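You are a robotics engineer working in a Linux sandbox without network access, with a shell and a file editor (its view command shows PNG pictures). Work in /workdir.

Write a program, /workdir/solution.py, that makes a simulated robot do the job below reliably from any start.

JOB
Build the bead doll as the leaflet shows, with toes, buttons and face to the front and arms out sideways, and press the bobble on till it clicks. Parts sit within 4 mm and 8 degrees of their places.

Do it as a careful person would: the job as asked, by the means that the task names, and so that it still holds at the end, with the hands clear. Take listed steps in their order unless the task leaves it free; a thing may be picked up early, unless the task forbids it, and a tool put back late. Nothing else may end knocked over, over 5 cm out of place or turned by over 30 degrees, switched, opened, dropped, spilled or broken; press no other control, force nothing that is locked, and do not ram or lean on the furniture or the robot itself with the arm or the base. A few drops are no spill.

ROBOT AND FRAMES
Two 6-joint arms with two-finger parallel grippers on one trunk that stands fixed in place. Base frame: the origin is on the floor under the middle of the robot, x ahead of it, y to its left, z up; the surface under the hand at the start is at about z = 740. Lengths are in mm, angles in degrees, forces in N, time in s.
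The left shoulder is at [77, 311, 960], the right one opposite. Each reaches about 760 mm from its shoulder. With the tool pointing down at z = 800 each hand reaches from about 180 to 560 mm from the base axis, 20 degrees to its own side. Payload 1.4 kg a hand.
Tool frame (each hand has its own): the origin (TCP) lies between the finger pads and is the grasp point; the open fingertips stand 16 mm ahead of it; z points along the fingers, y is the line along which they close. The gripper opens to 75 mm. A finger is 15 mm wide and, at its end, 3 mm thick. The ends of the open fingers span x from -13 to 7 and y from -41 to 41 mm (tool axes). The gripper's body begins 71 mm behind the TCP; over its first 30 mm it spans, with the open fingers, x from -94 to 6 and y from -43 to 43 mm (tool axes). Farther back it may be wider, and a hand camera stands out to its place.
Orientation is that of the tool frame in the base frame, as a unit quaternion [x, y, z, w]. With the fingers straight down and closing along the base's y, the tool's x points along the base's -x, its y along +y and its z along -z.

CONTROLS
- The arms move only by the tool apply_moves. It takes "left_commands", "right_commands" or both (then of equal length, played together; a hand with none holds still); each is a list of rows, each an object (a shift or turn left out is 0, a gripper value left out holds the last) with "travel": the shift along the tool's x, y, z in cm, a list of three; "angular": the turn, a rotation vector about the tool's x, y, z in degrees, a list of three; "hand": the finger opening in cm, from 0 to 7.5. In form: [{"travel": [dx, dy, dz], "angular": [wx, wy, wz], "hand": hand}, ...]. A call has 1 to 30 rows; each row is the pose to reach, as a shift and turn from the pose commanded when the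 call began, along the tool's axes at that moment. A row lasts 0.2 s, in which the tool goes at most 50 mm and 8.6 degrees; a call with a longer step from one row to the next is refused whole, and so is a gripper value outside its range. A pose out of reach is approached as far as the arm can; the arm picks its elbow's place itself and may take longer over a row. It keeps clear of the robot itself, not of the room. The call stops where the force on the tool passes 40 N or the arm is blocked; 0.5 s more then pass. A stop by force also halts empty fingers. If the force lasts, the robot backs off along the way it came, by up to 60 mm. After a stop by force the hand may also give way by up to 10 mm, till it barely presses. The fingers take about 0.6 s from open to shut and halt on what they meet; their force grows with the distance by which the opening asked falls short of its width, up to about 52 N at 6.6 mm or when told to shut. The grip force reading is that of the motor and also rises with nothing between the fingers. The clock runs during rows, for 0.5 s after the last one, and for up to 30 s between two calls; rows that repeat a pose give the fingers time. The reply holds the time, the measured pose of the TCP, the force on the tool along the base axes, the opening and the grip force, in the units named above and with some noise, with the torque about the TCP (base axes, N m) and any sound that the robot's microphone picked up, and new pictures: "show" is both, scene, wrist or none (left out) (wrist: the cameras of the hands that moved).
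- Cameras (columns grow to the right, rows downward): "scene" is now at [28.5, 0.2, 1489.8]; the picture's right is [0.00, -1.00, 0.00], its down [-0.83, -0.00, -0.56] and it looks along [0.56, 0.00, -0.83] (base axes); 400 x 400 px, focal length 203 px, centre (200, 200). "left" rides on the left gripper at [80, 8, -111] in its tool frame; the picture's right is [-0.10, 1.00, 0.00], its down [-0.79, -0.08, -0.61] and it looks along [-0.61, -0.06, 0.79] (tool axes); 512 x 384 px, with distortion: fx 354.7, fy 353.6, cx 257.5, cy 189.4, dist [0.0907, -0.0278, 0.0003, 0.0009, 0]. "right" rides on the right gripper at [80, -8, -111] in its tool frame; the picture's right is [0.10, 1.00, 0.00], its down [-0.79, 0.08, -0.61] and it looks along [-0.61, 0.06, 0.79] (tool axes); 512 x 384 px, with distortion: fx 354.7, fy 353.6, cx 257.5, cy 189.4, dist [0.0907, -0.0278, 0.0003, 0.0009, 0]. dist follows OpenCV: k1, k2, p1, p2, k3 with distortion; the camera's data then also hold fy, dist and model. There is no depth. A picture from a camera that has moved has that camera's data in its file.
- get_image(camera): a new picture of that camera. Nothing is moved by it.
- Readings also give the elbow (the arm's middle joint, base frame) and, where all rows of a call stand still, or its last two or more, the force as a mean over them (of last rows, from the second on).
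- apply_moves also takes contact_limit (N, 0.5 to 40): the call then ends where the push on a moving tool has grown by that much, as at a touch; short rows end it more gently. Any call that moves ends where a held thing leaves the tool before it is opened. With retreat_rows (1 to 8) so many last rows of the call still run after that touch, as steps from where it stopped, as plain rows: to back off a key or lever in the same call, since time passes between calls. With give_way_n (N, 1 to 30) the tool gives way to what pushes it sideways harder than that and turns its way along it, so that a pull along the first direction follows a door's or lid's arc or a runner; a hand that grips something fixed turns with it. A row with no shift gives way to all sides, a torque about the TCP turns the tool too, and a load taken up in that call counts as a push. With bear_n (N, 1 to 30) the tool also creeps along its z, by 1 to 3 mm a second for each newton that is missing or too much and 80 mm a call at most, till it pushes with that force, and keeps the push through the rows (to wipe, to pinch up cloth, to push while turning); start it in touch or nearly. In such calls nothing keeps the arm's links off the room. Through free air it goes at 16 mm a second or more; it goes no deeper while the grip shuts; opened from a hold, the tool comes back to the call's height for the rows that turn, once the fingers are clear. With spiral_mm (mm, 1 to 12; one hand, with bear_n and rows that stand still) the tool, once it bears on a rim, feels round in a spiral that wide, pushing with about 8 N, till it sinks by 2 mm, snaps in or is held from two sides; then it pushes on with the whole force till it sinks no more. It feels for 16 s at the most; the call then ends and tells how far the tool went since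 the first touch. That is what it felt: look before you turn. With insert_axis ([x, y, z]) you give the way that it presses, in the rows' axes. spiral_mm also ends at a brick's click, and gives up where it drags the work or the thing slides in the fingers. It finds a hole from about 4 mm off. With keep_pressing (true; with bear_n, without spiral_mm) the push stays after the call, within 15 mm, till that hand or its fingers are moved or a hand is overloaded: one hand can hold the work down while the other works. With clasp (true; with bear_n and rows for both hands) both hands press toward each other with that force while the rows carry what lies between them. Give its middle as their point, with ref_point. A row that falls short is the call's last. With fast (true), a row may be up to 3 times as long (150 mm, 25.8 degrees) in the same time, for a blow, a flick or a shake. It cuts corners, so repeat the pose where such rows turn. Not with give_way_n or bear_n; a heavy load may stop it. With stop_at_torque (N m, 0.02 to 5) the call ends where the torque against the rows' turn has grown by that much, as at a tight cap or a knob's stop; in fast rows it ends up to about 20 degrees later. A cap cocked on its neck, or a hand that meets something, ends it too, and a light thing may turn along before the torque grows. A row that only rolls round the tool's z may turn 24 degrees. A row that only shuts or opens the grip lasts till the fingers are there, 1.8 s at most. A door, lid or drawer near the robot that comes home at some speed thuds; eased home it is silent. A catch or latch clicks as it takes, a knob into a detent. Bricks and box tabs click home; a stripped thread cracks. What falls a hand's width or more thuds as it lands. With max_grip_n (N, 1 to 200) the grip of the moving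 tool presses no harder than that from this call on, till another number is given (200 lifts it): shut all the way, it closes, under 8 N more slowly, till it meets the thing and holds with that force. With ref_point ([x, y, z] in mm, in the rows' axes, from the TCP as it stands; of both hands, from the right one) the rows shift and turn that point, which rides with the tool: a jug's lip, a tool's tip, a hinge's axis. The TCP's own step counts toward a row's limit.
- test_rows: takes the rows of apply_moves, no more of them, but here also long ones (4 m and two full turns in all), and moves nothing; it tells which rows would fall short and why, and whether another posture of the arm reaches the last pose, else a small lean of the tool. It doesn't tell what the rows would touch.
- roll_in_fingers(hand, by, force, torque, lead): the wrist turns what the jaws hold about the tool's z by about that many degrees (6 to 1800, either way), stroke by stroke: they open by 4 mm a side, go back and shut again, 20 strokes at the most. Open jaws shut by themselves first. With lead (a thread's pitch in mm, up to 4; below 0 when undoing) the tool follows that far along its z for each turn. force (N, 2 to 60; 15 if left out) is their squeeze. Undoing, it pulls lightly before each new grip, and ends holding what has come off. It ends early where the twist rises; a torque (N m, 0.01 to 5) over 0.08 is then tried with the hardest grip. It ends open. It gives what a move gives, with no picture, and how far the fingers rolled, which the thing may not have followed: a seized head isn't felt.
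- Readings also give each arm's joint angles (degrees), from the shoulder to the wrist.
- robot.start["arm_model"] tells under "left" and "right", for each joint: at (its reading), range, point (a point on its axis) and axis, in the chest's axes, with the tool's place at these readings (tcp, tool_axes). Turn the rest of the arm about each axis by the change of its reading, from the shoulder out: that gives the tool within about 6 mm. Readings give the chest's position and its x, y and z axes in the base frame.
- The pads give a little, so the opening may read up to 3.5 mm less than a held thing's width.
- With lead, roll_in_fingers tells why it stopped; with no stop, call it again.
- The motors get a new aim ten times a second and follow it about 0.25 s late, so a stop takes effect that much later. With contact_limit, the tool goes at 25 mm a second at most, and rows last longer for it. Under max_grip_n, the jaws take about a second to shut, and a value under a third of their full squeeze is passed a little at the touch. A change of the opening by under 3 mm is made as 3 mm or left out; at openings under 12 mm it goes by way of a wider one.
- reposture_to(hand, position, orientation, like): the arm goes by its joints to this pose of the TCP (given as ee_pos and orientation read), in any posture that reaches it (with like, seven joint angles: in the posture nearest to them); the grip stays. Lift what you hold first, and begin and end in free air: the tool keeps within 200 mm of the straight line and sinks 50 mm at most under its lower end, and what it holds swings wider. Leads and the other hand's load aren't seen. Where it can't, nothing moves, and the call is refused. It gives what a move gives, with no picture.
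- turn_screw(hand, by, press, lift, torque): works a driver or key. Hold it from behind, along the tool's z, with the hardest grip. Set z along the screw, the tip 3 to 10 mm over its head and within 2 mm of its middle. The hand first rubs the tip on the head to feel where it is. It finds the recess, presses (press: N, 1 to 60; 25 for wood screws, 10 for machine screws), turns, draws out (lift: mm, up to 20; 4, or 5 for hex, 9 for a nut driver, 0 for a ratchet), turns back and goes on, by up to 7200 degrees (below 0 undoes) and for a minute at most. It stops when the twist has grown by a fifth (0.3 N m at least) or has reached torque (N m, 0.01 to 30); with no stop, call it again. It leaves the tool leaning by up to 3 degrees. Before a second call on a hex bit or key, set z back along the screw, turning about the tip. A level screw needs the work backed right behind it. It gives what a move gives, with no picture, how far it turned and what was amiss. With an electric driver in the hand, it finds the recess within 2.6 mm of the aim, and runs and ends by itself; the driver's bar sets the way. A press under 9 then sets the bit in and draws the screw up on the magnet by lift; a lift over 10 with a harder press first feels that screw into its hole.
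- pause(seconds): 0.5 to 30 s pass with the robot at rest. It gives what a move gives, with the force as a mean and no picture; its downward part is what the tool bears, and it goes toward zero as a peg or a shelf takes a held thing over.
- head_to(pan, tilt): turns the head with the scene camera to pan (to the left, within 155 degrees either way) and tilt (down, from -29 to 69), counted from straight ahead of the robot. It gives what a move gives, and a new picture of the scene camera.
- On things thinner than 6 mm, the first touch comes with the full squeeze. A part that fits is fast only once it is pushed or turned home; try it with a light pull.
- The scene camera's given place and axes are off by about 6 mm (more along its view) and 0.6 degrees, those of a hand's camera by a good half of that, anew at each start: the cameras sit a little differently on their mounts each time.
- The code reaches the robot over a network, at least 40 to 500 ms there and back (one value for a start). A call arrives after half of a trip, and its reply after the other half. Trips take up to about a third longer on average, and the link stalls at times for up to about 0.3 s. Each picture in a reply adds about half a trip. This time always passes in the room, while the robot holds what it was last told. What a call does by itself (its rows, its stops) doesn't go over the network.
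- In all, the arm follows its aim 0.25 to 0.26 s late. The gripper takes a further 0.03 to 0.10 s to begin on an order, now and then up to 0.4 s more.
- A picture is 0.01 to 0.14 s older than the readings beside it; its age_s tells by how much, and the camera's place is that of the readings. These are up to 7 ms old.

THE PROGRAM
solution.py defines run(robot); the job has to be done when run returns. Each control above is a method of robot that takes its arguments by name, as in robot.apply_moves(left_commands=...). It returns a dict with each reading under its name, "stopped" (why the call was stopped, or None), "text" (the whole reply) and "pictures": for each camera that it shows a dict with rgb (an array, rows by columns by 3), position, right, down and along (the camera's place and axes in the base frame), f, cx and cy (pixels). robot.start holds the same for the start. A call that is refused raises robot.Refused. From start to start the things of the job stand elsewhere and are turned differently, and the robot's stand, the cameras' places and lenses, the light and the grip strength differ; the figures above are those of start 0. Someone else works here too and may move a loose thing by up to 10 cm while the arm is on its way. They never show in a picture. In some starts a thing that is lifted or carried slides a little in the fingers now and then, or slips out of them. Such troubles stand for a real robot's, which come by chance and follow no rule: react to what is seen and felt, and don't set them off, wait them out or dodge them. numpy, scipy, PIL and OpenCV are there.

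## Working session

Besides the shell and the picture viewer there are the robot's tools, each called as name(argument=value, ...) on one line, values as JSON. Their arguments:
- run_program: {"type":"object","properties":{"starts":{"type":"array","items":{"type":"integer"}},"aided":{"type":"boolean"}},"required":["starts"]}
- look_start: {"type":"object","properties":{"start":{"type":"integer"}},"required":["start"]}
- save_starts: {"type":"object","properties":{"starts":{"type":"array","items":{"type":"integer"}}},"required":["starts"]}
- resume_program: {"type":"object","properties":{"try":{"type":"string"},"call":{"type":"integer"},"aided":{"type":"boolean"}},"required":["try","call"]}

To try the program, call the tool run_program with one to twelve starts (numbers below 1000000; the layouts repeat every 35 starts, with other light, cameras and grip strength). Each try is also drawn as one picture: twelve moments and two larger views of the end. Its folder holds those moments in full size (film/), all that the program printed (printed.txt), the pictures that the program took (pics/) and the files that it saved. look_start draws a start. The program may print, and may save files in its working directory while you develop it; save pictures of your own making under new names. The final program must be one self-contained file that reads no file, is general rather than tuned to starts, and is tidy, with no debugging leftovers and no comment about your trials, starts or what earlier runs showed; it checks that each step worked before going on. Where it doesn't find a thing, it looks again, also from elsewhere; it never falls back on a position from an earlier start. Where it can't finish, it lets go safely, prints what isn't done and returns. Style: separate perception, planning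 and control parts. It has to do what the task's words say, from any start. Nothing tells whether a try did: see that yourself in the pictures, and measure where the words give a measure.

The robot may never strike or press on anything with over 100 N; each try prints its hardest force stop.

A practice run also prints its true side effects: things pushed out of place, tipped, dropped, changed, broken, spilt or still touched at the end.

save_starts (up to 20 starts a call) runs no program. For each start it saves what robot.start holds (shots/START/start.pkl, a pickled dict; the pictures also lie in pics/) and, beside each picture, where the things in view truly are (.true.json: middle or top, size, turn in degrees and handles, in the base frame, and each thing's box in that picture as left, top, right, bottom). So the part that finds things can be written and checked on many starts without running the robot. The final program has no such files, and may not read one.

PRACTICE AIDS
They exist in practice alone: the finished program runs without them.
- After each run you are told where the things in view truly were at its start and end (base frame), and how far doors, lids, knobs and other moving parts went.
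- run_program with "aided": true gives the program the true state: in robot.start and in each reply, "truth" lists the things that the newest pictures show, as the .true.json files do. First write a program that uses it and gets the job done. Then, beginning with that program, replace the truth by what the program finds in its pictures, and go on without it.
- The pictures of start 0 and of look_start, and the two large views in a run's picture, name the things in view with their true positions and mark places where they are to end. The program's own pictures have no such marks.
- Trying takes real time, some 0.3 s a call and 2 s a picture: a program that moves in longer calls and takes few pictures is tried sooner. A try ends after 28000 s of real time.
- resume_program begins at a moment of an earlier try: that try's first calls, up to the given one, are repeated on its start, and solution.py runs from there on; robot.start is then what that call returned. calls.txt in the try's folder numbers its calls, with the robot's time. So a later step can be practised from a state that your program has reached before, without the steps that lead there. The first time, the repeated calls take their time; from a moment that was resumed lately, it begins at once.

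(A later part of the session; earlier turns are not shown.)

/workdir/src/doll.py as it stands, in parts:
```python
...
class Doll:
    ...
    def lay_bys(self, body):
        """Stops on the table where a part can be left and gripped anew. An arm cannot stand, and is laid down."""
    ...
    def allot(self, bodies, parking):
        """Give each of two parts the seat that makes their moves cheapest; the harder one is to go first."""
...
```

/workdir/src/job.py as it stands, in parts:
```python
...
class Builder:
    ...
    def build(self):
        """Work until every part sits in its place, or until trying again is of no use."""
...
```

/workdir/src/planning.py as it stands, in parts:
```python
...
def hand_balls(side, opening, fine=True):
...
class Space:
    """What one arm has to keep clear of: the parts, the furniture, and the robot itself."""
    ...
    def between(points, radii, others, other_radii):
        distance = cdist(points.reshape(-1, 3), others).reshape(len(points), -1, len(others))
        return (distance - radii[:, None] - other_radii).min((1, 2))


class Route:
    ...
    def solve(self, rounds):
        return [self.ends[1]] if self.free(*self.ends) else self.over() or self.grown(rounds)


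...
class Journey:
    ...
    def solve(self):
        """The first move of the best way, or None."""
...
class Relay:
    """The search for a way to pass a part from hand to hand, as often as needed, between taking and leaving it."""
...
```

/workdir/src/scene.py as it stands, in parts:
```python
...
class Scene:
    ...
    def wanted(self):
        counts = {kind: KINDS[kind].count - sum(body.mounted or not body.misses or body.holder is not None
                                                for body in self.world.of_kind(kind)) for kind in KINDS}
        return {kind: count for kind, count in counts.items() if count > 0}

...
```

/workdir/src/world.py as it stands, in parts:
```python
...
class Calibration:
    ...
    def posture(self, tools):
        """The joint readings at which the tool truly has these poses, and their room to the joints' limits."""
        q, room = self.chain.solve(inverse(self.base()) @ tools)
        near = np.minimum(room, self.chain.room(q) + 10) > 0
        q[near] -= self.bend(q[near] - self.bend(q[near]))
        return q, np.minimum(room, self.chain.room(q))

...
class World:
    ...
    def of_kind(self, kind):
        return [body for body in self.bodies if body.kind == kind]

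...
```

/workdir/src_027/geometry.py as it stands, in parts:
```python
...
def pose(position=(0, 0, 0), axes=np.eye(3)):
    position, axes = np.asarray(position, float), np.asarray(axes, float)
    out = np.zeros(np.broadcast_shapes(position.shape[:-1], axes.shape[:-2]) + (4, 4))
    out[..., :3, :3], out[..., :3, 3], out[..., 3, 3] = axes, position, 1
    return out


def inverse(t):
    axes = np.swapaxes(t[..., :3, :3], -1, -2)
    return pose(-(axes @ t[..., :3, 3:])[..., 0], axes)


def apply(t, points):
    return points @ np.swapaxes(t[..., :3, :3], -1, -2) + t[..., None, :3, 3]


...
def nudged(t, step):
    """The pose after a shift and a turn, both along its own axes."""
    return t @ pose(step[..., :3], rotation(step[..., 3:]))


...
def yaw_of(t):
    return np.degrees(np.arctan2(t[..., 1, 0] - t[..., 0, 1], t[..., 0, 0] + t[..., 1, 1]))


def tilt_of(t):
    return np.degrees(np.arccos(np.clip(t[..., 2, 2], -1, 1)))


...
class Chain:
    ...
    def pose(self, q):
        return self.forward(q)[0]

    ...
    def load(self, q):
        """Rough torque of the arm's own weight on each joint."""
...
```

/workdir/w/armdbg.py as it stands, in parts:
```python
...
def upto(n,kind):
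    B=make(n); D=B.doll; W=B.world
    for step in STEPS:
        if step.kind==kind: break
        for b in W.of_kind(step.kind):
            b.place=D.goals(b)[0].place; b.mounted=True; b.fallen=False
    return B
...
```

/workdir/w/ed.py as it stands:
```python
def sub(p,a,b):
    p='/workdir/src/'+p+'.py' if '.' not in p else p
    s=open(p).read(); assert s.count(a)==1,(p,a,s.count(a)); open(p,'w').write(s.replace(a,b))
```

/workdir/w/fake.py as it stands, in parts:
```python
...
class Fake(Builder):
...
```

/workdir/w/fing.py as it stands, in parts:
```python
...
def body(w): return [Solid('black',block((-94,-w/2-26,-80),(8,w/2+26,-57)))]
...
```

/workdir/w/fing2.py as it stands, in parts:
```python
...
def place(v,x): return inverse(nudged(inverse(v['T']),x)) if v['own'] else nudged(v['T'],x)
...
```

```bash
cd /workdir/w; cat > d3.py <<'EOF'
from armdbg import *
import planning
n=int(sys.argv[1]); B=upto(n,'arm'); Fake.log=[]; W=B.world
for b in W.of_kind('arm'): print(b.place[:3,3],yaw_of(b.place),tilt_of(b.place))
print(B.doll.plinth.place[:2,3],yaw_of(B.doll.plinth.place))
oc=Relay.cheapest; om=Relay.meeting
def ch(s,nodes,*a):
    t,c=oc(s,nodes,*a); print('   ',round(float(t),1),[(nodes[k].side[0],float(nodes[k].width),round(float(nodes[k].cost),1),nodes[k].grip[:3,2].round(1),nodes[k].grip[:3,1].round(1)) for k in c]); return t,c
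Relay.cheapest=ch
on=Fake.note
def note(s,word,body=None,*more):
    on(s,word,body,*more)
    if word in('handed over','released','closed'): print(word,body.kind,body.holder)
    if word=='next' and more[0]=='ruff': raise SystemExit
Fake.note=note
try: B.build()
except SystemExit: pass
print(Fake.log)
EOF
export OMP_NUM_THREADS=1 OPENBLAS_NUM_THREADS=1; python d3.py 31 | sed 's/array//g; s/  */ /g' | cut -c1-260
```

```text
[476.1 207.9 791.7] 144.89922814113496 0.5760147860747938
[555.2 -21.9 749.4] -60.04289467587227 91.6948988807436
[457.6 77.3] -56.00001007754969
 10.8 [('l', 19.2, 1.0, ([-0., 0., -1.]), ([-0.3, -0.9, 0. ])), ('r', 8.4, 3.7, ([-0.9, 0.5, -0.1]), ([-0.5, -0.9, -0.1]))]
 11.6 [('r', 8.4, 1.5, ([ 0.1, -0.9, -0.5]), ([-1. , 0. , -0.2])), ('l', 19.2, 1.3, ([-0.9, 0.2, -0.3]), ([-0.2, -1. , 0. ]))]
 12.4 [('r', 8.4, 1.6, ([ 0.2, -0.9, -0.5]), ([-1. , -0.2, -0.2])), ('l', 19.2, 1.5, ([-1. , 0.2, -0.2]), ([-0.2, -1. , 0. ]))]
 12.5 [('r', 17.2, 4.1, ([-0. , -1. , -0.2]), ([-0. , -0.2, 1. ])), ('l', 8.4, 1.7, ([-0.9, 0.2, -0.5]), ([-0.2, -1. , -0. ]))]
 12.5 [('r', 17.2, 4.1, ([-0. , -1. , -0.2]), ([-0. , -0.2, 1. ])), ('l', 8.4, 1.6, ([-0.9, 0. , -0.5]), ([-0., -1., -0.]))]
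 12.6 [('r', 17.2, 4.1, ([-0. , -1. , -0.2]), ([-0. , -0.2, 1. ])), ('l', 8.4, 1.8, ([-0.9, 0.2, -0.3]), ([-0.2, -1. , -0. ]))]
 12.7 [('r', 17.2, 4.1, ([-0. , -1. , -0.2]), ([-0. , -0.2, 1. ])), ('l', 8.4, 1.8, ([-0.9, 0. , -0.3]), ([-0., -1., -0.]))]
 12.9 [('r', 17.2, 4.5, ([-0.2, -1. , -0.2]), ([-0. , -0.2, 1. ])), ('l', 8.4, 1.7, ([-0.9, 0.2, -0.5]), ([-0.2, -1. , -0. ]))]
 12.9 [('r', 17.2, 4.1, ([-0. , -1. , -0.2]), ([-0. , -0.2, 1. ])), ('l', 8.4, 1.6, ([-0.7, 0.1, -0.7]), ([-0.2, -1. , -0. ]))]
 13.0 [('r', 17.2, 4.5, ([-0.2, -1. , -0.2]), ([-0. , -0.2, 1. ])), ('l', 8.4, 1.8, ([-0.9, 0.2, -0.3]), ([-0.2, -1. , -0. ]))]
 13.0 [('r', 8.4, 1.6, ([ 0.2, -0.9, -0.5]), ([-1. , -0.2, -0.2])), ('l', 19.2, 2.0, ([-0.8, 0.3, -0.5]), ([-0.3, -0.9, 0. ]))]
 13.2 [('r', 17.2, 4.1, ([-0. , -1. , -0.2]), ([-0. , -0.2, 1. ])), ('l', 8.4, 2.1, ([-1. , 0.2, -0.2]), ([-0.2, -1. , -0. ]))]
 13.2 [('r', 17.2, 4.1, ([-0. , -1. , -0.2]), ([-0. , -0.2, 1. ])), ('l', 8.4, 1.8, ([-0.9, 0. , -0.3]), ([-0., -1., -0.]))]
 13.3 [('r', 17.2, 4.1, ([-0. , -1. , -0.2]), ([-0. , -0.2, 1. ])), ('l', 8.4, 2.2, ([-1. , 0. , -0.2]), ([-0., -1., -0.]))]
 13.4 [('r', 17.2, 4.1, ([-0. , -1. , -0.2]), ([-0. , -0.2, 1. ])), ('l', 8.4, 1.7, ([-0.9, 0.2, -0.5]), ([-0.2, -1. , -0. ]))]
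 13.4 [('r', 17.2, 4.1, ([-0. , -1. , -0.2]), ([-0. , -0.2, 1. ])), ('l', 8.4, 2.1, ([-0.7, 0.3, -0.6]), ([-0.3, -0.9, -0.1]))]
 13.4 [('r', 17.2, 4.5, ([-0.2, -1. , -0.2]), ([-0. , -0.2, 1. ])), ('l', 8.4, 2.1, ([-1. , 0.2, -0.2]), ([-0.2, -1. , -0. ]))]
 13.5 [('r', 17.2, 4.1, ([-0. , -1. , -0.2]), ([-0. , -0.2, 1. ])), ('l', 8.4, 1.5, ([-0.8, 0. , -0.6]), ([-0., -1., -0.]))]
 13.6 [('r', 17.2, 4.5, ([-0.2, -1. , -0.2]), ([-0. , -0.2, 1. ])), ('l', 8.4, 1.7, ([-0.9, 0.2, -0.5]), ([-0.2, -1. , -0. ]))]
 13.6 [('r', 17.2, 4.1, ([-0. , -1. , -0.2]), ([-0. , -0.2, 1. ])), ('l', 8.4, 1.6, ([-0.8, 0.2, -0.6]), ([-0.2, -1. , -0. ]))]
 13.7 [('r', 17.2, 4.1, ([-0. , -1. , -0.2]), ([-0. , -0.2, 1. ])), ('l', 8.4, 1.6, ([-0.7, 0.1, -0.7]), ([-0.2, -1. , -0. ]))]
 13.7 [('r', 17.2, 4.5, ([-0.2, -1. , -0.2]), ([-0. , -0.2, 1. ])), ('l', 8.4, 2.1, ([-0.7, 0.3, -0.6]), ([-0.3, -0.9, -0.1]))]
 13.8 [('r', 17.2, 4.5, ([-0.2, -1. , -0.2]), ([-0. , -0.2, 1. ])), ('l', 8.4, 1.6, ([-0.8, 0.2, -0.6]), ([-0.2, -1. , -0. ]))]
 14.6 [('r', 17.2, 4.1, ([-0. , -1. , -0.2]), ([-0. , -0.2, 1. ])), ('l', 8.4, 2.1, ([-0.7, 0.3, -0.7]), ([-0.3, -0.9, -0.1]))]
 14.6 [('r', 17.2, 4.1, ([-0. , -1. , -0.2]), ([-0. , -0.2, 1. ])), ('l', 8.4, 2.1, ([-0.7, 0.3, -0.7]), ([-0.3, -0.9, -0.1]))]
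 14.6 [('r', 17.2, 4.5, ([-0.2, -1. , -0.2]), ([-0. , -0.2, 1. ])), ('l', 8.4, 2.1, ([-0.7, 0.3, -0.7]), ([-0.3, -0.9, -0.1]))]
 19.1 [('r', 8.4, 1.5, ([ 0.1, -0.9, -0.5]), ([-1. , 0. , -0.2])), ('l', 25.5, 2.0, ([ 0.4, 0.7, -0.5]), ([-0.9, 0.5, 0. ])), ('r', 8.4, 3.6, ([-0.9, 0.3, -0.3]), ([0.3, 0.9, 0.1]))]
 19.2 [('r', 8.4, 1.5, ([ 0.1, -0.9, -0.5]), ([-1. , 0. , -0.2])), ('l', 25.5, 2.0, ([ 0.4, 0.7, -0.6]), ([-0.9, 0.5, 0. ])), ('r', 8.4, 3.6, ([-0.9, 0.3, -0.3]), ([0.3, 0.9, 0.1]))]
 19.2 [('r', 8.4, 3.2, ([-0.2, -0.8, -0.5]), ([-0.9, 0.3, -0.2])), ('l', 19.2, -0.0, ([ 0.9, 0.2, -0.3]), ([-0.2, 1. , 0. ])), ('r', 8.4, 2.4, ([-0.9, 0.3, -0.3]), ([-0.3, -0.9, -0.1]))]
 19.2 [('r', 8.4, 1.5, ([ 0.1, -0.9, -0.5]), ([-1. , 0. , -0.2])), ('l', 25.5, 2.0, ([0.5, 0.9, 0.2]), ([-0.9, 0.5, 0. ])), ('r', 8.4, 3.6, ([-0.9, 0.3, -0.3]), ([0.3, 0.9, 0.1]))]
 19.2 [('r', 8.4, 1.5, ([ 0.1, -0.9, -0.5]), ([-1. , 0. , -0.2])), ('l', 25.5, 2.0, ([ 0.4, 0.7, -0.6]), ([-0.9, 0.5, 0. ])), ('r', 8.4, 3.6, ([-0.9, 0.3, -0.3]), ([0.3, 0.9, 0.1]))]
 19.3 [('r', 8.4, 1.5, ([ 0.1, -0.9, -0.5]), ([-1. , 0. , -0.2])), ('l', 25.5, 2.0, ([0.5, 0.9, 0.2]), ([-0.9, 0.5, 0. ])), ('r', 8.4, 3.3, ([-0.8, 0.3, -0.5]), ([0.3, 0.9, 0.1]))]
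 19.4 [('r', 8.4, 1.5, ([ 0.1, -0.9, -0.5]), ([-1. , 0. , -0.2])), ('l', 25.5, 2.0, ([0.6, 0.7, 0.3]), ([-0.8, 0.6, 0. ])), ('r', 8.4, 3.6, ([-0.9, 0.3, -0.3]), ([0.3, 0.9, 0.1]))]
 19.4 [('r', 8.4, 1.5, ([ 0.1, -0.9, -0.5]), ([-1. , 0. , -0.2])), ('l', 25.5, 2.0, ([0.6, 0.7, 0.3]), ([-0.8, 0.6, 0. ])), ('r', 8.4, 3.3, ([-0.8, 0.3, -0.5]), ([0.3, 0.9, 0.1]))]
 19.7 [('r', 8.4, 1.5, ([ 0.1, -0.9, -0.5]), ([-1. , 0. , -0.2])), ('l', 25.5, 2.0, ([ 0.6, 0.7, -0.5]), ([ 0.8, -0.6, 0. ])), ('r', 8.4, 3.6, ([-0.9, 0.3, -0.3]), ([0.3, 0.9, 0.1]))]
 19.8 [('r', 8.4, 1.5, ([ 0.1, -0.9, -0.5]), ([-1. , 0. , -0.2])), ('l', 25.5, 2.0, ([ 0.6, 0.7, -0.5]), ([ 0.8, -0.6, 0. ])), ('r', 8.4, 3.3, ([-0.8, 0.3, -0.5]), ([0.3, 0.9, 0.1]))]
 19.9 [('r', 8.4, 1.5, ([ 0.1, -0.9, -0.5]), ([-1. , 0. , -0.2])), ('l', 25.5, 2.0, ([0.5, 0.6, 0.6]), ([-0.8, 0.6, 0. ])), ('r', 8.4, 3.6, ([-0.9, 0.3, -0.3]), ([0.3, 0.9, 0.1]))]
 19.9 [('r', 8.4, 1.5, ([ 0.1, -0.9, -0.5]), ([-1. , 0. , -0.2])), ('l', 25.5, 2.0, ([ 0.4, 0.7, -0.5]), ([-0.9, 0.5, 0. ])), ('r', 8.4, 3.6, ([-0.9, 0.3, -0.3]), ([0.3, 0.9, 0.1]))]
 20.0 [('r', 8.4, 1.5, ([ 0.1, -0.9, -0.5]), ([-1. , 0. , -0.2])), ('l', 25.5, 2.0, ([ 0.4, 0.7, -0.6]), ([-0.9, 0.5, 0. ])), ('r', 8.4, 3.6, ([-0.9, 0.3, -0.3]), ([0.3, 0.9, 0.1]))]
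 20.0 [('r', 8.4, 1.5, ([ 0.1, -0.9, -0.5]), ([-1. , 0. , -0.2])), ('l', 25.5, 2.0, ([ 0.4, 0.7, -0.6]), ([-0.9, 0.5, 0. ])), ('r', 8.4, 3.6, ([-0.9, 0.3, -0.3]), ([0.3, 0.9, 0.1]))]
 20.2 [('r', 8.4, 1.5, ([ 0.1, -0.9, -0.5]), ([-1. , 0. , -0.2])), ('l', 25.5, 2.0, ([0.6, 0.7, 0.3]), ([-0.8, 0.6, 0. ])), ('r', 8.4, 3.1, ([-0.7, 0.3, -0.6]), ([0.3, 0.9, 0.1]))]
 20.2 [('r', 8.4, 1.5, ([ 0.1, -0.9, -0.5]), ([-1. , 0. , -0.2])), ('l', 25.5, 2.0, ([0.5, 0.9, 0.2]), ([-0.9, 0.5, 0. ])), ('r', 8.4, 3.6, ([-0.9, 0.3, -0.3]), ([0.3, 0.9, 0.1]))]
 20.3 [('r', 8.4, 1.5, ([ 0.1, -0.9, -0.5]), ([-1. , 0. , -0.2])), ('l', 25.5, 2.0, ([0.5, 0.9, 0.2]), ([-0.9, 0.5, 0. ])), ('r', 8.4, 3.1, ([-0.7, 0.3, -0.6]), ([0.3, 0.9, 0.1]))]
 20.4 [('r', 17.2, 4.1, ([-0. , -1. , -0.2]), ([-0. , -0.2, 1. ])), ('l', 8.4, 0.8, ([-0.2, -0.2, 1. ]), ([-1. , 0.2, -0.2])), ('r', 19.2, 2.2, ([-0.8, 0.3, -0.5]), ([-0.3, -0.9, 0. ]))]
 20.5 [('r', 8.4, 1.5, ([ 0.1, -0.9, -0.5]), ([-1. , 0. , -0.2])), ('l', 25.5, 2.0, ([0.6, 0.7, 0.3]), ([-0.8, 0.6, 0. ])), ('r', 8.4, 3.6, ([-0.9, 0.3, -0.3]), ([0.3, 0.9, 0.1]))]
 20.6 [('r', 8.4, 1.6, ([ 0.2, -0.9, -0.5]), ([-1. , -0.2, -0.2])), ('l', 25.5, 2.0, ([0.5, 0.6, 0.6]), ([-0.8, 0.6, 0. ])), ('r', 8.4, 3.6, ([-0.9, 0.3, -0.3]), ([0.3, 0.9, 0.1]))]
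 20.6 [('r', 8.4, 1.5, ([ 0.1, -0.9, -0.5]), ([-1. , 0. , -0.2])), ('l', 14.8, 0.8, ([ 0.5, 0.9, -0. ]), ([ 0., -0., -1.])), ('r', 8.4, 2.4, ([-0.9, 0.3, -0.3]), ([-0.3, -0.9, -0.1]))]
 20.6 [('r', 8.4, 1.5, ([ 0.1, -0.9, -0.5]), ([-1. , 0. , -0.2])), ('l', 14.8, 0.8, ([ 0.5, 0.9, -0. ]), ([ 0., -0., -1.])), ('r', 8.4, 2.2, ([-0.8, 0.3, -0.5]), ([-0.3, -0.9, -0.1]))]
 20.6 [('r', 8.4, 3.2, ([-0.2, -0.8, -0.5]), ([-0.9, 0.3, -0.2])), ('l', 19.2, 0.0, ([0.3, 0.1, 0.9]), ([-0.3, 0.9, 0. ])), ('r', 8.4, 3.0, ([-0.6, 0.3, -0.8]), ([0.3, 0.9, 0.1]))]
 20.7 [('r', 8.4, 1.5, ([ 0.1, -0.9, -0.5]), ([-1. , 0. , -0.2])), ('l', 25.5, 2.0, ([ 0.6, 0.7, -0.5]), ([ 0.8, -0.6, 0. ])), ('r', 8.4, 3.1, ([-0.7, 0.3, -0.6]), ([0.3, 0.9, 0.1]))]
 20.8 [('r', 8.4, 3.2, ([-0.2, -0.8, -0.5]), ([-0.9, 0.3, -0.2])), ('l', 19.2, -0.0, ([ 1., -0., -0.]), ([-0., -1., 0.])), ('r', 8.4, 2.4, ([-0.9, 0.3, -0.3]), ([-0.3, -0.9, -0.1]))]
closed arm left
released arm None
 19.1 [('r', 8.4, 1.5, ([ 0.1, -0.9, -0.5]), ([-1. , 0. , -0.2])), ('l', 25.5, 2.0, ([ 0.4, 0.7, -0.5]), ([-0.9, 0.5, 0. ])), ('r', 8.4, 3.6, ([-0.9, 0.3, -0.3]), ([0.3, 0.9, 0.1]))]
 19.2 [('r', 8.4, 1.5, ([ 0.1, -0.9, -0.5]), ([-1. , 0. , -0.2])), ('l', 25.5, 2.0, ([ 0.4, 0.7, -0.6]), ([-0.9, 0.5, 0. ])), ('r', 8.4, 3.6, ([-0.9, 0.3, -0.3]), ([0.3, 0.9, 0.1]))]
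 19.2 [('r', 8.4, 3.2, ([-0.2, -0.8, -0.5]), ([-0.9, 0.3, -0.2])), ('l', 19.2, -0.0, ([ 0.9, 0.2, -0.3]), ([-0.2, 1. , 0. ])), ('r', 8.4, 2.4, ([-0.9, 0.3, -0.3]), ([-0.3, -0.9, -0.1]))]
 19.2 [('r', 8.4, 1.5, ([ 0.1, -0.9, -0.5]), ([-1. , 0. , -0.2])), ('l', 25.5, 2.0, ([0.5, 0.9, 0.2]), ([-0.9, 0.5, 0. ])), ('r', 8.4, 3.6, ([-0.9, 0.3, -0.3]), ([0.3, 0.9, 0.1]))]
 19.2 [('r', 8.4, 1.5, ([ 0.1, -0.9, -0.5]), ([-1. , 0. , -0.2])), ('l', 25.5, 2.0, ([ 0.4, 0.7, -0.6]), ([-0.9, 0.5, 0. ])), ('r', 8.4, 3.6, ([-0.9, 0.3, -0.3]), ([0.3, 0.9, 0.1]))]
 19.3 [('r', 8.4, 1.5, ([ 0.1, -0.9, -0.5]), ([-1. , 0. , -0.2])), ('l', 25.5, 2.0, ([0.5, 0.9, 0.2]), ([-0.9, 0.5, 0. ])), ('r', 8.4, 3.3, ([-0.8, 0.3, -0.5]), ([0.3, 0.9, 0.1]))]
 19.4 [('r', 8.4, 1.5, ([ 0.1, -0.9, -0.5]), ([-1. , 0. , -0.2])), ('l', 25.5, 2.0, ([0.6, 0.7, 0.3]), ([-0.8, 0.6, 0. ])), ('r', 8.4, 3.6, ([-0.9, 0.3, -0.3]), ([0.3, 0.9, 0.1]))]
 19.4 [('r', 8.4, 1.5, ([ 0.1, -0.9, -0.5]), ([-1. , 0. , -0.2])), ('l', 25.5, 2.0, ([0.6, 0.7, 0.3]), ([-0.8, 0.6, 0. ])), ('r', 8.4, 3.3, ([-0.8, 0.3, -0.5]), ([0.3, 0.9, 0.1]))]
 19.7 [('r', 8.4, 1.5, ([ 0.1, -0.9, -0.5]), ([-1. , 0. , -0.2])), ('l', 25.5, 2.0, ([ 0.6, 0.7, -0.5]), ([ 0.8, -0.6, 0. ])), ('r', 8.4, 3.6, ([-0.9, 0.3, -0.3]), ([0.3, 0.9, 0.1]))]
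 19.8 [('r', 8.4, 1.5, ([ 0.1, -0.9, -0.5]), ([-1. , 0. , -0.2])), ('l', 25.5, 2.0, ([ 0.6, 0.7, -0.5]), ([ 0.8, -0.6, 0. ])), ('r', 8.4, 3.3, ([-0.8, 0.3, -0.5]), ([0.3, 0.9, 0.1]))]
 19.9 [('r', 8.4, 1.5, ([ 0.1, -0.9, -0.5]), ([-1. , 0. , -0.2])), ('l', 25.5, 2.0, ([0.5, 0.6, 0.6]), ([-0.8, 0.6, 0. ])), ('r', 8.4, 3.6, ([-0.9, 0.3, -0.3]), ([0.3, 0.9, 0.1]))]
 19.9 [('r', 8.4, 1.5, ([ 0.1, -0.9, -0.5]), ([-1. , 0. , -0.2])), ('l', 25.5, 2.0, ([ 0.4, 0.7, -0.5]), ([-0.9, 0.5, 0. ])), ('r', 8.4, 3.6, ([-0.9, 0.3, -0.3]), ([0.3, 0.9, 0.1]))]
 19.9 [('r', 8.4, 1.5, ([ 0.1, -0.9, -0.5]), ([-1. , 0. , -0.2])), ('l', 25.5, 2.0, ([ 0.4, 0.7, -0.6]), ([-0.9, 0.5, 0. ])), ('r', 8.4, 3.6, ([-0.9, 0.3, -0.3]), ([0.3, 0.9, 0.1]))]
 20.0 [('r', 8.4, 1.5, ([ 0.1, -0.9, -0.5]), ([-1. , 0. , -0.2])), ('l', 25.5, 2.0, ([ 0.4, 0.7, -0.6]), ([-0.9, 0.5, 0. ])), ('r', 8.4, 3.6, ([-0.9, 0.3, -0.3]), ([0.3, 0.9, 0.1]))]
 20.2 [('r', 8.4, 1.5, ([ 0.1, -0.9, -0.5]), ([-1. , 0. , -0.2])), ('l', 25.5, 2.0, ([0.6, 0.7, 0.3]), ([-0.8, 0.6, 0. ])), ('r', 8.4, 3.1, ([-0.7, 0.3, -0.6]), ([0.3, 0.9, 0.1]))]
 20.2 [('r', 8.4, 1.5, ([ 0.1, -0.9, -0.5]), ([-1. , 0. , -0.2])), ('l', 25.5, 2.0, ([0.5, 0.9, 0.2]), ([-0.9, 0.5, 0. ])), ('r', 8.4, 3.6, ([-0.9, 0.3, -0.3]), ([0.3, 0.9, 0.1]))]
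 20.3 [('r', 8.4, 1.5, ([ 0.1, -0.9, -0.5]), ([-1. , 0. , -0.2])), ('l', 25.5, 2.0, ([0.5, 0.9, 0.2]), ([-0.9, 0.5, 0. ])), ('r', 8.4, 3.1, ([-0.7, 0.3, -0.6]), ([0.3, 0.9, 0.1]))]
 20.4 [('r', 17.2, 4.1, ([-0. , -1. , -0.2]), ([-0. , -0.2, 1. ])), ('l', 8.4, 0.8, ([-0.2, -0.2, 1. ]), ([-1. , 0.2, -0.2])), ('r', 19.2, 2.2, ([-0.8, 0.3, -0.5]), ([-0.3, -0.9, 0. ]))]
 20.5 [('r', 8.4, 1.5, ([ 0.1, -0.9, -0.5]), ([-1. , 0. , -0.2])), ('l', 25.5, 2.0, ([0.6, 0.7, 0.3]), ([-0.8, 0.6, 0. ])), ('r', 8.4, 3.6, ([-0.9, 0.3, -0.3]), ([0.3, 0.9, 0.1]))]
 20.6 [('r', 8.4, 1.6, ([ 0.2, -0.9, -0.5]), ([-1. , -0.2, -0.2])), ('l', 25.5, 2.0, ([0.5, 0.6, 0.6]), ([-0.8, 0.6, 0. ])), ('r', 8.4, 3.6, ([-0.9, 0.3, -0.3]), ([0.3, 0.9, 0.1]))]
 20.6 [('r', 8.4, 1.5, ([ 0.1, -0.9, -0.5]), ([-1. , 0. , -0.2])), ('l', 14.8, 0.8, ([ 0.5, 0.9, -0. ]), ([ 0., -0., -1.])), ('r', 8.4, 2.4, ([-0.9, 0.3, -0.3]), ([-0.3, -0.9, -0.1]))]
 20.6 [('r', 8.4, 1.5, ([ 0.1, -0.9, -0.5]), ([-1. , 0. , -0.2])), ('l', 14.8, 0.8, ([ 0.5, 0.9, -0. ]), ([ 0., -0., -1.])), ('r', 8.4, 2.2, ([-0.8, 0.3, -0.5]), ([-0.3, -0.9, -0.1]))]
 20.6 [('r', 8.4, 3.2, ([-0.2, -0.8, -0.5]), ([-0.9, 0.3, -0.2])), ('l', 19.2, 0.0, ([0.3, 0.1, 0.9]), ([-0.3, 0.9, 0. ])), ('r', 8.4, 3.0, ([-0.6, 0.3, -0.8]), ([0.3, 0.9, 0.1]))]
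 20.7 [('r', 8.4, 1.5, ([ 0.1, -0.9, -0.5]), ([-1. , 0. , -0.2])), ('l', 25.5, 2.0, ([ 0.6, 0.7, -0.5]), ([ 0.8, -0.6, 0. ])), ('r', 8.4, 3.1, ([-0.7, 0.3, -0.6]), ([0.3, 0.9, 0.1]))]
 20.8 [('r', 8.4, 3.2, ([-0.2, -0.8, -0.5]), ([-0.9, 0.3, -0.2])), ('l', 19.2, -0.0, ([ 1., -0., -0.]), ([-0., -1., 0.])), ('r', 8.4, 2.4, ([-0.9, 0.3, -0.3]), ([-0.3, -0.9, -0.1]))]
closed hat right
released hat None
 19.1 [('r', 8.4, 1.5, ([ 0.1, -0.9, -0.5]), ([-1. , 0. , -0.2])), ('l', 25.5, 2.0, ([ 0.4, 0.7, -0.5]), ([-0.9, 0.5, 0. ])), ('r', 8.4, 3.6, ([-0.9, 0.3, -0.3]), ([0.3, 0.9, 0.1]))]
 19.2 [('r', 8.4, 1.5, ([ 0.1, -0.9, -0.5]), ([-1. , 0. , -0.2])), ('l', 25.5, 2.0, ([ 0.4, 0.7, -0.6]), ([-0.9, 0.5, 0. ])), ('r', 8.4, 3.6, ([-0.9, 0.3, -0.3]), ([0.3, 0.9, 0.1]))]
 19.2 [('r', 8.4, 3.2, ([-0.2, -0.8, -0.5]), ([-0.9, 0.3, -0.2])), ('l', 19.2, -0.0, ([ 0.9, 0.2, -0.3]), ([-0.2, 1. , 0. ])), ('r', 8.4, 2.4, ([-0.9, 0.3, -0.3]), ([-0.3, -0.9, -0.1]))]
 19.2 [('r', 8.4, 1.5, ([ 0.1, -0.9, -0.5]), ([-1. , 0. , -0.2])), ('l', 25.5, 2.0, ([0.5, 0.9, 0.2]), ([-0.9, 0.5, 0. ])), ('r', 8.4, 3.6, ([-0.9, 0.3, -0.3]), ([0.3, 0.9, 0.1]))]
 19.2 [('r', 8.4, 1.5, ([ 0.1, -0.9, -0.5]), ([-1. , 0. , -0.2])), ('l', 25.5, 2.0, ([ 0.4, 0.7, -0.6]), ([-0.9, 0.5, 0. ])), ('r', 8.4, 3.6, ([-0.9, 0.3, -0.3]), ([0.3, 0.9, 0.1]))]
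 19.3 [('r', 8.4, 1.5, ([ 0.1, -0.9, -0.5]), ([-1. , 0. , -0.2])), ('l', 25.5, 2.0, ([0.5, 0.9, 0.2]), ([-0.9, 0.5, 0. ])), ('r', 8.4, 3.3, ([-0.8, 0.3, -0.5]), ([0.3, 0.9, 0.1]))]
 19.4 [('r', 8.4, 1.5, ([ 0.1, -0.9, -0.5]), ([-1. , 0. , -0.2])), ('l', 25.5, 2.0, ([0.6, 0.7, 0.3]), ([-0.8, 0.6, 0. ])), ('r', 8.4, 3.6, ([-0.9, 0.3, -0.3]), ([0.3, 0.9, 0.1]))]
 19.4 [('r', 8.4, 1.5, ([ 0.1, -0.9, -0.5]), ([-1. , 0. , -0.2])), ('l', 25.5, 2.0, ([0.6, 0.7, 0.3]), ([-0.8, 0.6, 0. ])), ('r', 8.4, 3.3, ([-0.8, 0.3, -0.5]), ([0.3, 0.9, 0.1]))]
 19.7 [('r', 8.4, 1.5, ([ 0.1, -0.9, -0.5]), ([-1. , 0. , -0.2])), ('l', 25.5, 2.0, ([ 0.6, 0.7, -0.5]), ([ 0.8, -0.6, 0. ])), ('r', 8.4, 3.6, ([-0.9, 0.3, -0.3]), ([0.3, 0.9, 0.1]))]
 19.8 [('r', 8.4, 1.5, ([ 0.1, -0.9, -0.5]), ([-1. , 0. , -0.2])), ('l', 25.5, 2.0, ([ 0.6, 0.7, -0.5]), ([ 0.8, -0.6, 0. ])), ('r', 8.4, 3.3, ([-0.8, 0.3, -0.5]), ([0.3, 0.9, 0.1]))]
 19.9 [('r', 8.4, 1.5, ([ 0.1, -0.9, -0.5]), ([-1. , 0. , -0.2])), ('l', 25.5, 2.0, ([0.5, 0.6, 0.6]), ([-0.8, 0.6, 0. ])), ('r', 8.4, 3.6, ([-0.9, 0.3, -0.3]), ([0.3, 0.9, 0.1]))]
 19.9 [('r', 8.4, 1.5, ([ 0.1, -0.9, -0.5]), ([-1. , 0. , -0.2])), ('l', 25.5, 2.0, ([ 0.4, 0.7, -0.5]), ([-0.9, 0.5, 0. ])), ('r', 8.4, 3.6, ([-0.9, 0.3, -0.3]), ([0.3, 0.9, 0.1]))]
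 19.9 [('r', 8.4, 1.5, ([ 0.1, -0.9, -0.5]), ([-1. , 0. , -0.2])), ('l', 25.5, 2.0, ([ 0.4, 0.7, -0.6]), ([-0.9, 0.5, 0. ])), ('r', 8.4, 3.6, ([-0.9, 0.3, -0.3]), ([0.3, 0.9, 0.1]))]
 20.0 [('r', 8.4, 1.5, ([ 0.1, -0.9, -0.5]), ([-1. , 0. , -0.2])), ('l', 25.5, 2.0, ([ 0.4, 0.7, -0.6]), ([-0.9, 0.5, 0. ])), ('r', 8.4, 3.6, ([-0.9, 0.3, -0.3]), ([0.3, 0.9, 0.1]))]
 20.2 [('r', 8.4, 1.5, ([ 0.1, -0.9, -0.5]), ([-1. , 0. , -0.2])), ('l', 25.5, 2.0, ([0.6, 0.7, 0.3]), ([-0.8, 0.6, 0. ])), ('r', 8.4, 3.1, ([-0.7, 0.3, -0.6]), ([0.3, 0.9, 0.1]))]
 20.2 [('r', 8.4, 1.5, ([ 0.1, -0.9, -0.5]), ([-1. , 0. , -0.2])), ('l', 25.5, 2.0, ([0.5, 0.9, 0.2]), ([-0.9, 0.5, 0. ])), ('r', 8.4, 3.6, ([-0.9, 0.3, -0.3]), ([0.3, 0.9, 0.1]))]
 20.3 [('r', 8.4, 1.5, ([ 0.1, -0.9, -0.5]), ([-1. , 0. , -0.2])), ('l', 25.5, 2.0, ([0.5, 0.9, 0.2]), ([-0.9, 0.5, 0. ])), ('r', 8.4, 3.1, ([-0.7, 0.3, -0.6]), ([0.3, 0.9, 0.1]))]
 20.4 [('r', 17.2, 4.1, ([-0. , -1. , -0.2]), ([-0. , -0.2, 1. ])), ('l', 8.4, 0.8, ([-0.2, -0.2, 1. ]), ([-1. , 0.2, -0.2])), ('r', 19.2, 2.2, ([-0.8, 0.3, -0.5]), ([-0.3, -0.9, 0. ]))]
 20.5 [('r', 8.4, 1.5, ([ 0.1, -0.9, -0.5]), ([-1. , 0. , -0.2])), ('l', 25.5, 2.0, ([0.6, 0.7, 0.3]), ([-0.8, 0.6, 0. ])), ('r', 8.4, 3.6, ([-0.9, 0.3, -0.3]), ([0.3, 0.9, 0.1]))]
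 20.6 [('r', 8.4, 1.6, ([ 0.2, -0.9, -0.5]), ([-1. , -0.2, -0.2])), ('l', 25.5, 2.0, ([0.5, 0.6, 0.6]), ([-0.8, 0.6, 0. ])), ('r', 8.4, 3.6, ([-0.9, 0.3, -0.3]), ([0.3, 0.9, 0.1]))]
 20.6 [('r', 8.4, 1.5, ([ 0.1, -0.9, -0.5]), ([-1. , 0. , -0.2])), ('l', 14.8, 0.8, ([ 0.5, 0.9, -0. ]), ([ 0., -0., -1.])), ('r', 8.4, 2.4, ([-0.9, 0.3, -0.3]), ([-0.3, -0.9, -0.1]))]
 20.6 [('r', 8.4, 1.5, ([ 0.1, -0.9, -0.5]), ([-1. , 0. , -0.2])), ('l', 14.8, 0.8, ([ 0.5, 0.9, -0. ]), ([ 0., -0., -1.])), ('r', 8.4, 2.2, ([-0.8, 0.3, -0.5]), ([-0.3, -0.9, -0.1]))]
 20.6 [('r', 8.4, 3.2, ([-0.2, -0.8, -0.5]), ([-0.9, 0.3, -0.2])), ('l', 19.2, 0.0, ([0.3, 0.1, 0.9]), ([-0.3, 0.9, 0. ])), ('r', 8.4, 3.0, ([-0.6, 0.3, -0.8]), ([0.3, 0.9, 0.1]))]
 20.7 [('r', 8.4, 1.5, ([ 0.1, -0.9, -0.5]), ([-1. , 0. , -0.2])), ('l', 25.5, 2.0, ([ 0.6, 0.7, -0.5]), ([ 0.8, -0.6, 0. ])), ('r', 8.4, 3.1, ([-0.7, 0.3, -0.6]), ([0.3, 0.9, 0.1]))]
 20.8 [('r', 8.4, 3.2, ([-0.2, -0.8, -0.5]), ([-0.9, 0.3, -0.2])), ('l', 19.2, -0.0, ([ 1., -0., -0.]), ([-0., -1., 0.])), ('r', 8.4, 2.4, ([-0.9, 0.3, -0.3]), ([-0.3, -0.9, -0.1]))]
 17.9 [('r', 8.4, 1.5, ([ 0.1, -0.9, -0.5]), ([-1. , 0. , -0.2])), ('l', 19.2, -0.0, ([ 0.7, 0.4, -0.6]), ([ 0.5, -0.9, 0. ])), ('r', 8.4, 3.1, ([-0.7, 0.3, -0.6]), ([0.3, 0.9, 0.1]))]
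 18.0 [('r', 8.4, 1.5, ([ 0.1, -0.9, -0.5]), ([-1. , 0. , -0.2])), ('l', 19.2, -0.0, ([0.9, 0.3, 0. ]), ([-0.3, 0.9, 0. ])), ('r', 8.4, 3.1, ([-0.7, 0.3, -0.6]), ([0.3, 0.9, 0.1]))]
 18.5 [('r', 8.4, 1.5, ([ 0.1, -0.9, -0.5]), ([-1. , 0. , -0.2])), ('l', 19.2, -0.0, ([1. , 0. , 0.2]), ([0., 1., 0.])), ('r', 8.4, 2.4, ([-0.9, 0.3, -0.3]), ([-0.3, -0.9, -0.1]))]
 18.5 [('r', 8.4, 1.5, ([ 0.1, -0.9, -0.5]), ([-1. , 0. , -0.2])), ('l', 19.2, -0.0, ([ 1. , 0.2, -0.2]), ([-0.2, 1. , 0. ])), ('r', 8.4, 2.4, ([-0.9, 0.3, -0.3]), ([-0.3, -0.9, -0.1]))]
 18.8 [('r', 8.4, 3.2, ([-0.2, -0.8, -0.5]), ([-0.9, 0.3, -0.2])), ('l', 19.2, -0.0, ([ 0.7, 0.4, -0.6]), ([ 0.5, -0.9, 0. ])), ('r', 8.4, 3.1, ([-0.7, 0.3, -0.6]), ([0.3, 0.9, 0.1]))]
 18.8 [('r', 8.4, 3.2, ([-0.2, -0.8, -0.5]), ([-0.9, 0.3, -0.2])), ('l', 19.2, -0.0, ([ 0.7, 0.4, -0.6]), ([ 0.5, -0.9, 0. ])), ('r', 8.4, 3.3, ([-0.8, 0.3, -0.5]), ([0.3, 0.9, 0.1]))]
 18.8 [('r', 8.4, 3.2, ([-0.2, -0.8, -0.5]), ([-0.9, 0.3, -0.2])), ('l', 19.2, -0.0, ([ 0.8, 0.3, -0.5]), ([ 0.3, -0.9, 0. ])), ('r', 8.4, 3.1, ([-0.7, 0.3, -0.6]), ([0.3, 0.9, 0.1]))]
 18.9 [('r', 8.4, 3.2, ([-0.2, -0.8, -0.5]), ([-0.9, 0.3, -0.2])), ('l', 19.2, -0.0, ([ 0.8, 0.3, -0.5]), ([ 0.3, -0.9, 0. ])), ('r', 8.4, 2.4, ([-0.9, 0.3, -0.3]), ([-0.3, -0.9, -0.1]))]
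closed arm right
 15.5 [('r', 8.4, 0.0, ([-0.2, -0.8, -0.5]), ([-0.9, 0.3, -0.2])), ('l', 19.2, -0.0, ([ 0.8, 0.4, -0.5]), ([-0.5, 0.9, 0. ])), ('r', 8.4, 3.3, ([-0.8, 0.3, -0.5]), ([0.3, 0.9, 0.1]))]
 15.5 [('r', 8.4, 0.0, ([-0.2, -0.8, -0.5]), ([-0.9, 0.3, -0.2])), ('l', 19.2, -0.0, ([ 0.8, 0.4, -0.5]), ([-0.5, 0.9, 0. ])), ('r', 8.4, 3.3, ([-0.8, 0.3, -0.5]), ([0.3, 0.9, 0.1]))]
closed arm left
handed over arm left
 9.2 [('l', 19.2, 0.0, ([ 0.8, 0.4, -0.5]), ([-0.5, 0.9, -0. ])), ('r', 8.4, 3.1, ([-0.7, 0.3, -0.6]), ([0.3, 0.9, 0.1]))]
closed arm right
handed over arm right
released arm None
['arm:L', 'arm:NONE', 'hat:R*', '!no way was found to move the arm', 'arm:NONE', '!no way was found to move the arm', 'arm:Rl=L(16)', 'arm:L=Rl(9)', 'arm:Rl']
```

```bash
cd /workdir/w; cat > d4.py <<'EOF'
from armdbg import *
import planning
n=int(sys.argv[1]); B=upto(n,'arm'); Fake.log=[]; W=B.world
om=Relay.meeting; L=[]
def me(s,a,b):
    L.append((s,a,b)); return om(s,a,b)
Relay.meeting=me
B.doll.allot(W.of_kind('arm'),B.hands.parking)
def rooms(s,a,b,places):
    q,room=zip(*[s.world.arms[g.side].posture(places@g.grip@pose(-back*Z)) for g in (a,b) for back in (0,60)]); return q,np.min(room,0)
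def gaps(s,a,b,q,k): return min(np.min(Space(s.world,g.side,[s.body],other[k]).gaps(own[k][None],g.width+16)) for g,own,other in ((a,q[1],q[2]),(b,q[3],q[0])))
ch=np.random.default_rng(0)
for s,a,b in L[::4]:
    t0=time.time()
    P=pose(ch.uniform((280,-140,880),(480,220,1100),(6000,3)),Rotation.from_quat(ch.normal(size=(6000,4))).as_matrix()); q,r=rooms(s,a,b,P); o=np.argsort(-r)[:8]
    out=f"{a.side[0]}{a.width}>{b.width} ang{np.degrees(np.arccos(a.grip[:3,2]@b.grip[:3,2])):.0f} n>8:{(r>8).sum()} top {r[o[:3]].round()} gaps {np.round([gaps(s,a,b,q,k) for k in o if r[k]>4])} t{time.time()-t0:.2f}"
    for it in range(3):
        P=np.repeat(P[np.argsort(-r)[:20]],50,0); P=nudged(P,ch.normal(size=(1000,6))*[15,15,15,6,6,6]); q,r=rooms(s,a,b,P); r[(np.abs(P[:,:3,3]-[380,40,990])>[120,200,120]).any(1)]=-99
    o=np.argsort(-r)[:6]; print(out,'| refined',r[o[:2]].round(),np.round([gaps(s,a,b,q,k) for k in o if r[k]>4]),P[o[0],:3,3].round())
EOF
export OMP_NUM_THREADS=1 OPENBLAS_NUM_THREADS=1; python d4.py 31 | sed 's/  */ /g; s/\. / /g' | cut -c1-200
```

```text
l19.2>8.4 ang82 n>8:55 top [40 40 34.] gaps [ 2 -2 -3 16 -5 16 16 2.] t0.20 | refined [49 49.] [15 7 3 7 6 2.] [455 118 911.]
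r17.2>8.4 ang85 n>8:105 top [40 38 37.] gaps [-1 -1 -1 -1 -1 -1 -5 -1.] t0.22 | refined [59 58.] [-1 -1 -1 -1 -1 -1.] [ 499 -140 933.]
r17.2>8.4 ang92 n>8:114 top [49 42 41.] gaps [-1 -1 -1 -1 -1 -1 -1 -1.] t0.21 | refined [62 61.] [-1 -1 -1 -1 -1 -1.] [ 462 -147 1070.]
r17.2>8.4 ang87 n>8:87 top [44 42 35.] gaps [-0 -0 -0 -0 -0 -0 -0 -0.] t0.21 | refined [58 57.] [-0 -0 -0 -0 -0 -0.] [ 496 -146 1077.]
r17.2>8.4 ang88 n>8:72 top [35 34 33.] gaps [-1 -1 -1 -1 -1 -3 -1 -1.] t0.17 | refined [50 49.] [-1 -1 -1 -1 -1 -1.] [ 484 -54 1104.]
r17.2>8.4 ang91 n>8:109 top [49 47 46.] gaps [-5 -5 -5 -5 -5 -5 -5 -5.] t0.17 | refined [62 62.] [-5 -5 -5 -5 -5 -5.] [ 476 -22 1073.]
r17.2>8.4 ang99 n>8:107 top [48 44 44.] gaps [3 3 3 3 3 3 3 3.] t0.20 | refined [58 58.] [3 3 3 3 3 3.] [ 480 68 1094.]
r8.4>25.5 ang107 n>8:54 top [32 31 31.] gaps [13 13 13 13 13 1 13 13.] t0.20 | refined [48 47.] [ -8 -0 -22 -23 2 1.] [ 426 -145 944.]
l25.5>8.4 ang102 n>8:6 top [17 15 14.] gaps [-1 0 -8 2 0 -3 2 0.] t0.20 | refined [30 29.] [-10 -2 -10 -7 -15 -5.] [262 13 936.]
r8.4>25.5 ang138 n>8:5 top [18 16 14.] gaps [ 3 11 11 10 11 11 10 11.] t0.20 | refined [32 31.] [ 10 10 -23 10 10 10.] [ 291 -147 969.]
l25.5>8.4 ang96 n>8:1 top [ 8 7 -2.] gaps [-14 -11.] t0.08 | refined [23 23.] [-22 -15 -9 -18 -21 -21.] [260 7 886.]
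l25.5>8.4 ang87 n>8:13 top [20 18 18.] gaps [ 1 1 1 -1 1 1 1 -10.] t0.19 | refined [35 35.] [1 1 1 1 1 1.] [ 423 -121 939.]
l25.5>8.4 ang102 n>8:4 top [17 13 10.] gaps [ -9 -9 -9 -65 -9 -9 -9 -9.] t0.19 | refined [28 26.] [-14 -9 -12 -9 -9 -9.] [267 61 900.]
r8.4>14.8 ang135 n>8:49 top [32 28 27.] gaps [16 16 16 16 16 16 16 16.] t0.19 | refined [40 40.] [16 16 16 16 16 16.] [ 309 57 1099.]
l25.5>8.4 ang84 n>8:0 top [6 3 2.] gaps [-12.] t0.06 | refined [27 27.] [ -9 -7 -21 -9 -11 -6.] [304 -50 907.]
```

```bash
cd /workdir/w; cat > e5.py <<'EOF'
from ed import sub
sub('planning','16.0, 60.0, 5.5','16.0, 72.0, 5.5')
sub('planning','''        gap = min(tree.query(apply(relative, other_tree.data), distance_upper_bound=14)[0].min(), 14) - 1
''','''        hand, other = (hand_balls(grasp.side, grasp.width + self.SLACK, False) for grasp in (a, b))
        back = pose(-self.STAND_OFF * Z)
        for apart in (relative @ back, inverse(back) @ relative):
            if Space.between(apply(apart, other[:, :3])[None], other[:, 3], hand[:, :3], hand[:, 3]) < 21:
                return np.inf
        gap = min(tree.query(apply(relative, other_tree.data), distance_upper_bound=14)[0].min(), 14) - 1
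''')
sub('planning','if ways and np.min(ways) > 10:','if ways and np.min(ways) > 7:')
sub('planning','for _ in range(25 if takes and leaves else 0):','for _ in range(50 if takes and leaves else 0):')
sub('doll','''        return min(filter(None, moves), key=lambda move: move.cost, default=None)
''','''        if not any(moves) and body.kind == "arm":
            journey.add(self.lay_bys(body))
            moves.append(journey.solve())
        return min(filter(None, moves), key=lambda move: move.cost, default=None)
''')
EOF
python e5.py; export OMP_NUM_THREADS=1 OPENBLAS_NUM_THREADS=1;  (python fake.py 31 7 1 20 28 > f1.txt 2>&1 & python fake.py 23 9 3 8 10 > f2.txt 2>&1; wait); cat f1.txt f2.txt
```

```text
31 t84 looks 228 skir:Ll arm:Rl=L(15) arm:L=Rl(9) arm:Rl arm:L wig:L* []
7 t75 looks 229 skir:Ll arm:R* arm:R=Ll(15) arm:Ll=R(8) arm:R arm:L []
1 t67 looks 225 skir:Ll arm:R* arm:L=Rl(8) arm:Rl arm:L []
20 t61 looks 215 skir:Ll arm:Ll=R(8) arm:R arm:L []
28 t65 looks 224 skir:Ll arm:L=Rl(12) arm:Rl arm:Rl wig:L* []
23 t83 looks 224 shoe:L* skir:Ll arm:L=Rl(21) arm:Rl arm:R []
9 t70 looks 230 skir:Ll bodi:R* arm:R=Ll(16) arm:Ll=R(8) arm:R arm:L []
3 t69 looks 229 skir:Ll arm:R=Ll(9) arm:Ll arm:L=Rl(8) arm:Rl wig:L* []
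8 t55 looks 225 shoe:R* skir:Ll arm:L=Rl(12) arm:Rl arm:L []
10 t61 looks 221 shoe:R* skir:Ll arm:R arm:L []
```

```bash
cd /workdir; cat > solution.py <<'EOF'
import sys; sys.path.insert(0,'/workdir/w'); import dev
def run(robot): dev.run(robot, {'stop':'shoe'})
EOF
cat > w/chk.py <<'EOF'
"""survey estimate against the truth saved beside the pictures"""
from armdbg import *
import re
for run in sys.argv[1:]:
    f=glob.glob(f'/workdir/runs/{run}/state_*_shoe.pkl')
    if not f: print(run,'no state'); continue
    B=dev.U(open(f[0],'rb')).load(); W=B.world
    print(run,f[0].split('state_')[1].split('_')[0],B.scene.wanted(),' '.join(f"{b.kind[:4]}({b.place[0,3]:.0f},{b.place[1,3]:.0f}){'F'*b.fallen}{'?'*(not b.faced)}{'!'*(not b.confirmed)}" for b in W.bodies if b.fallen or not b.confirmed or not 230<b.place[0,3]<660))
EOF
```

```text
(no output)
```

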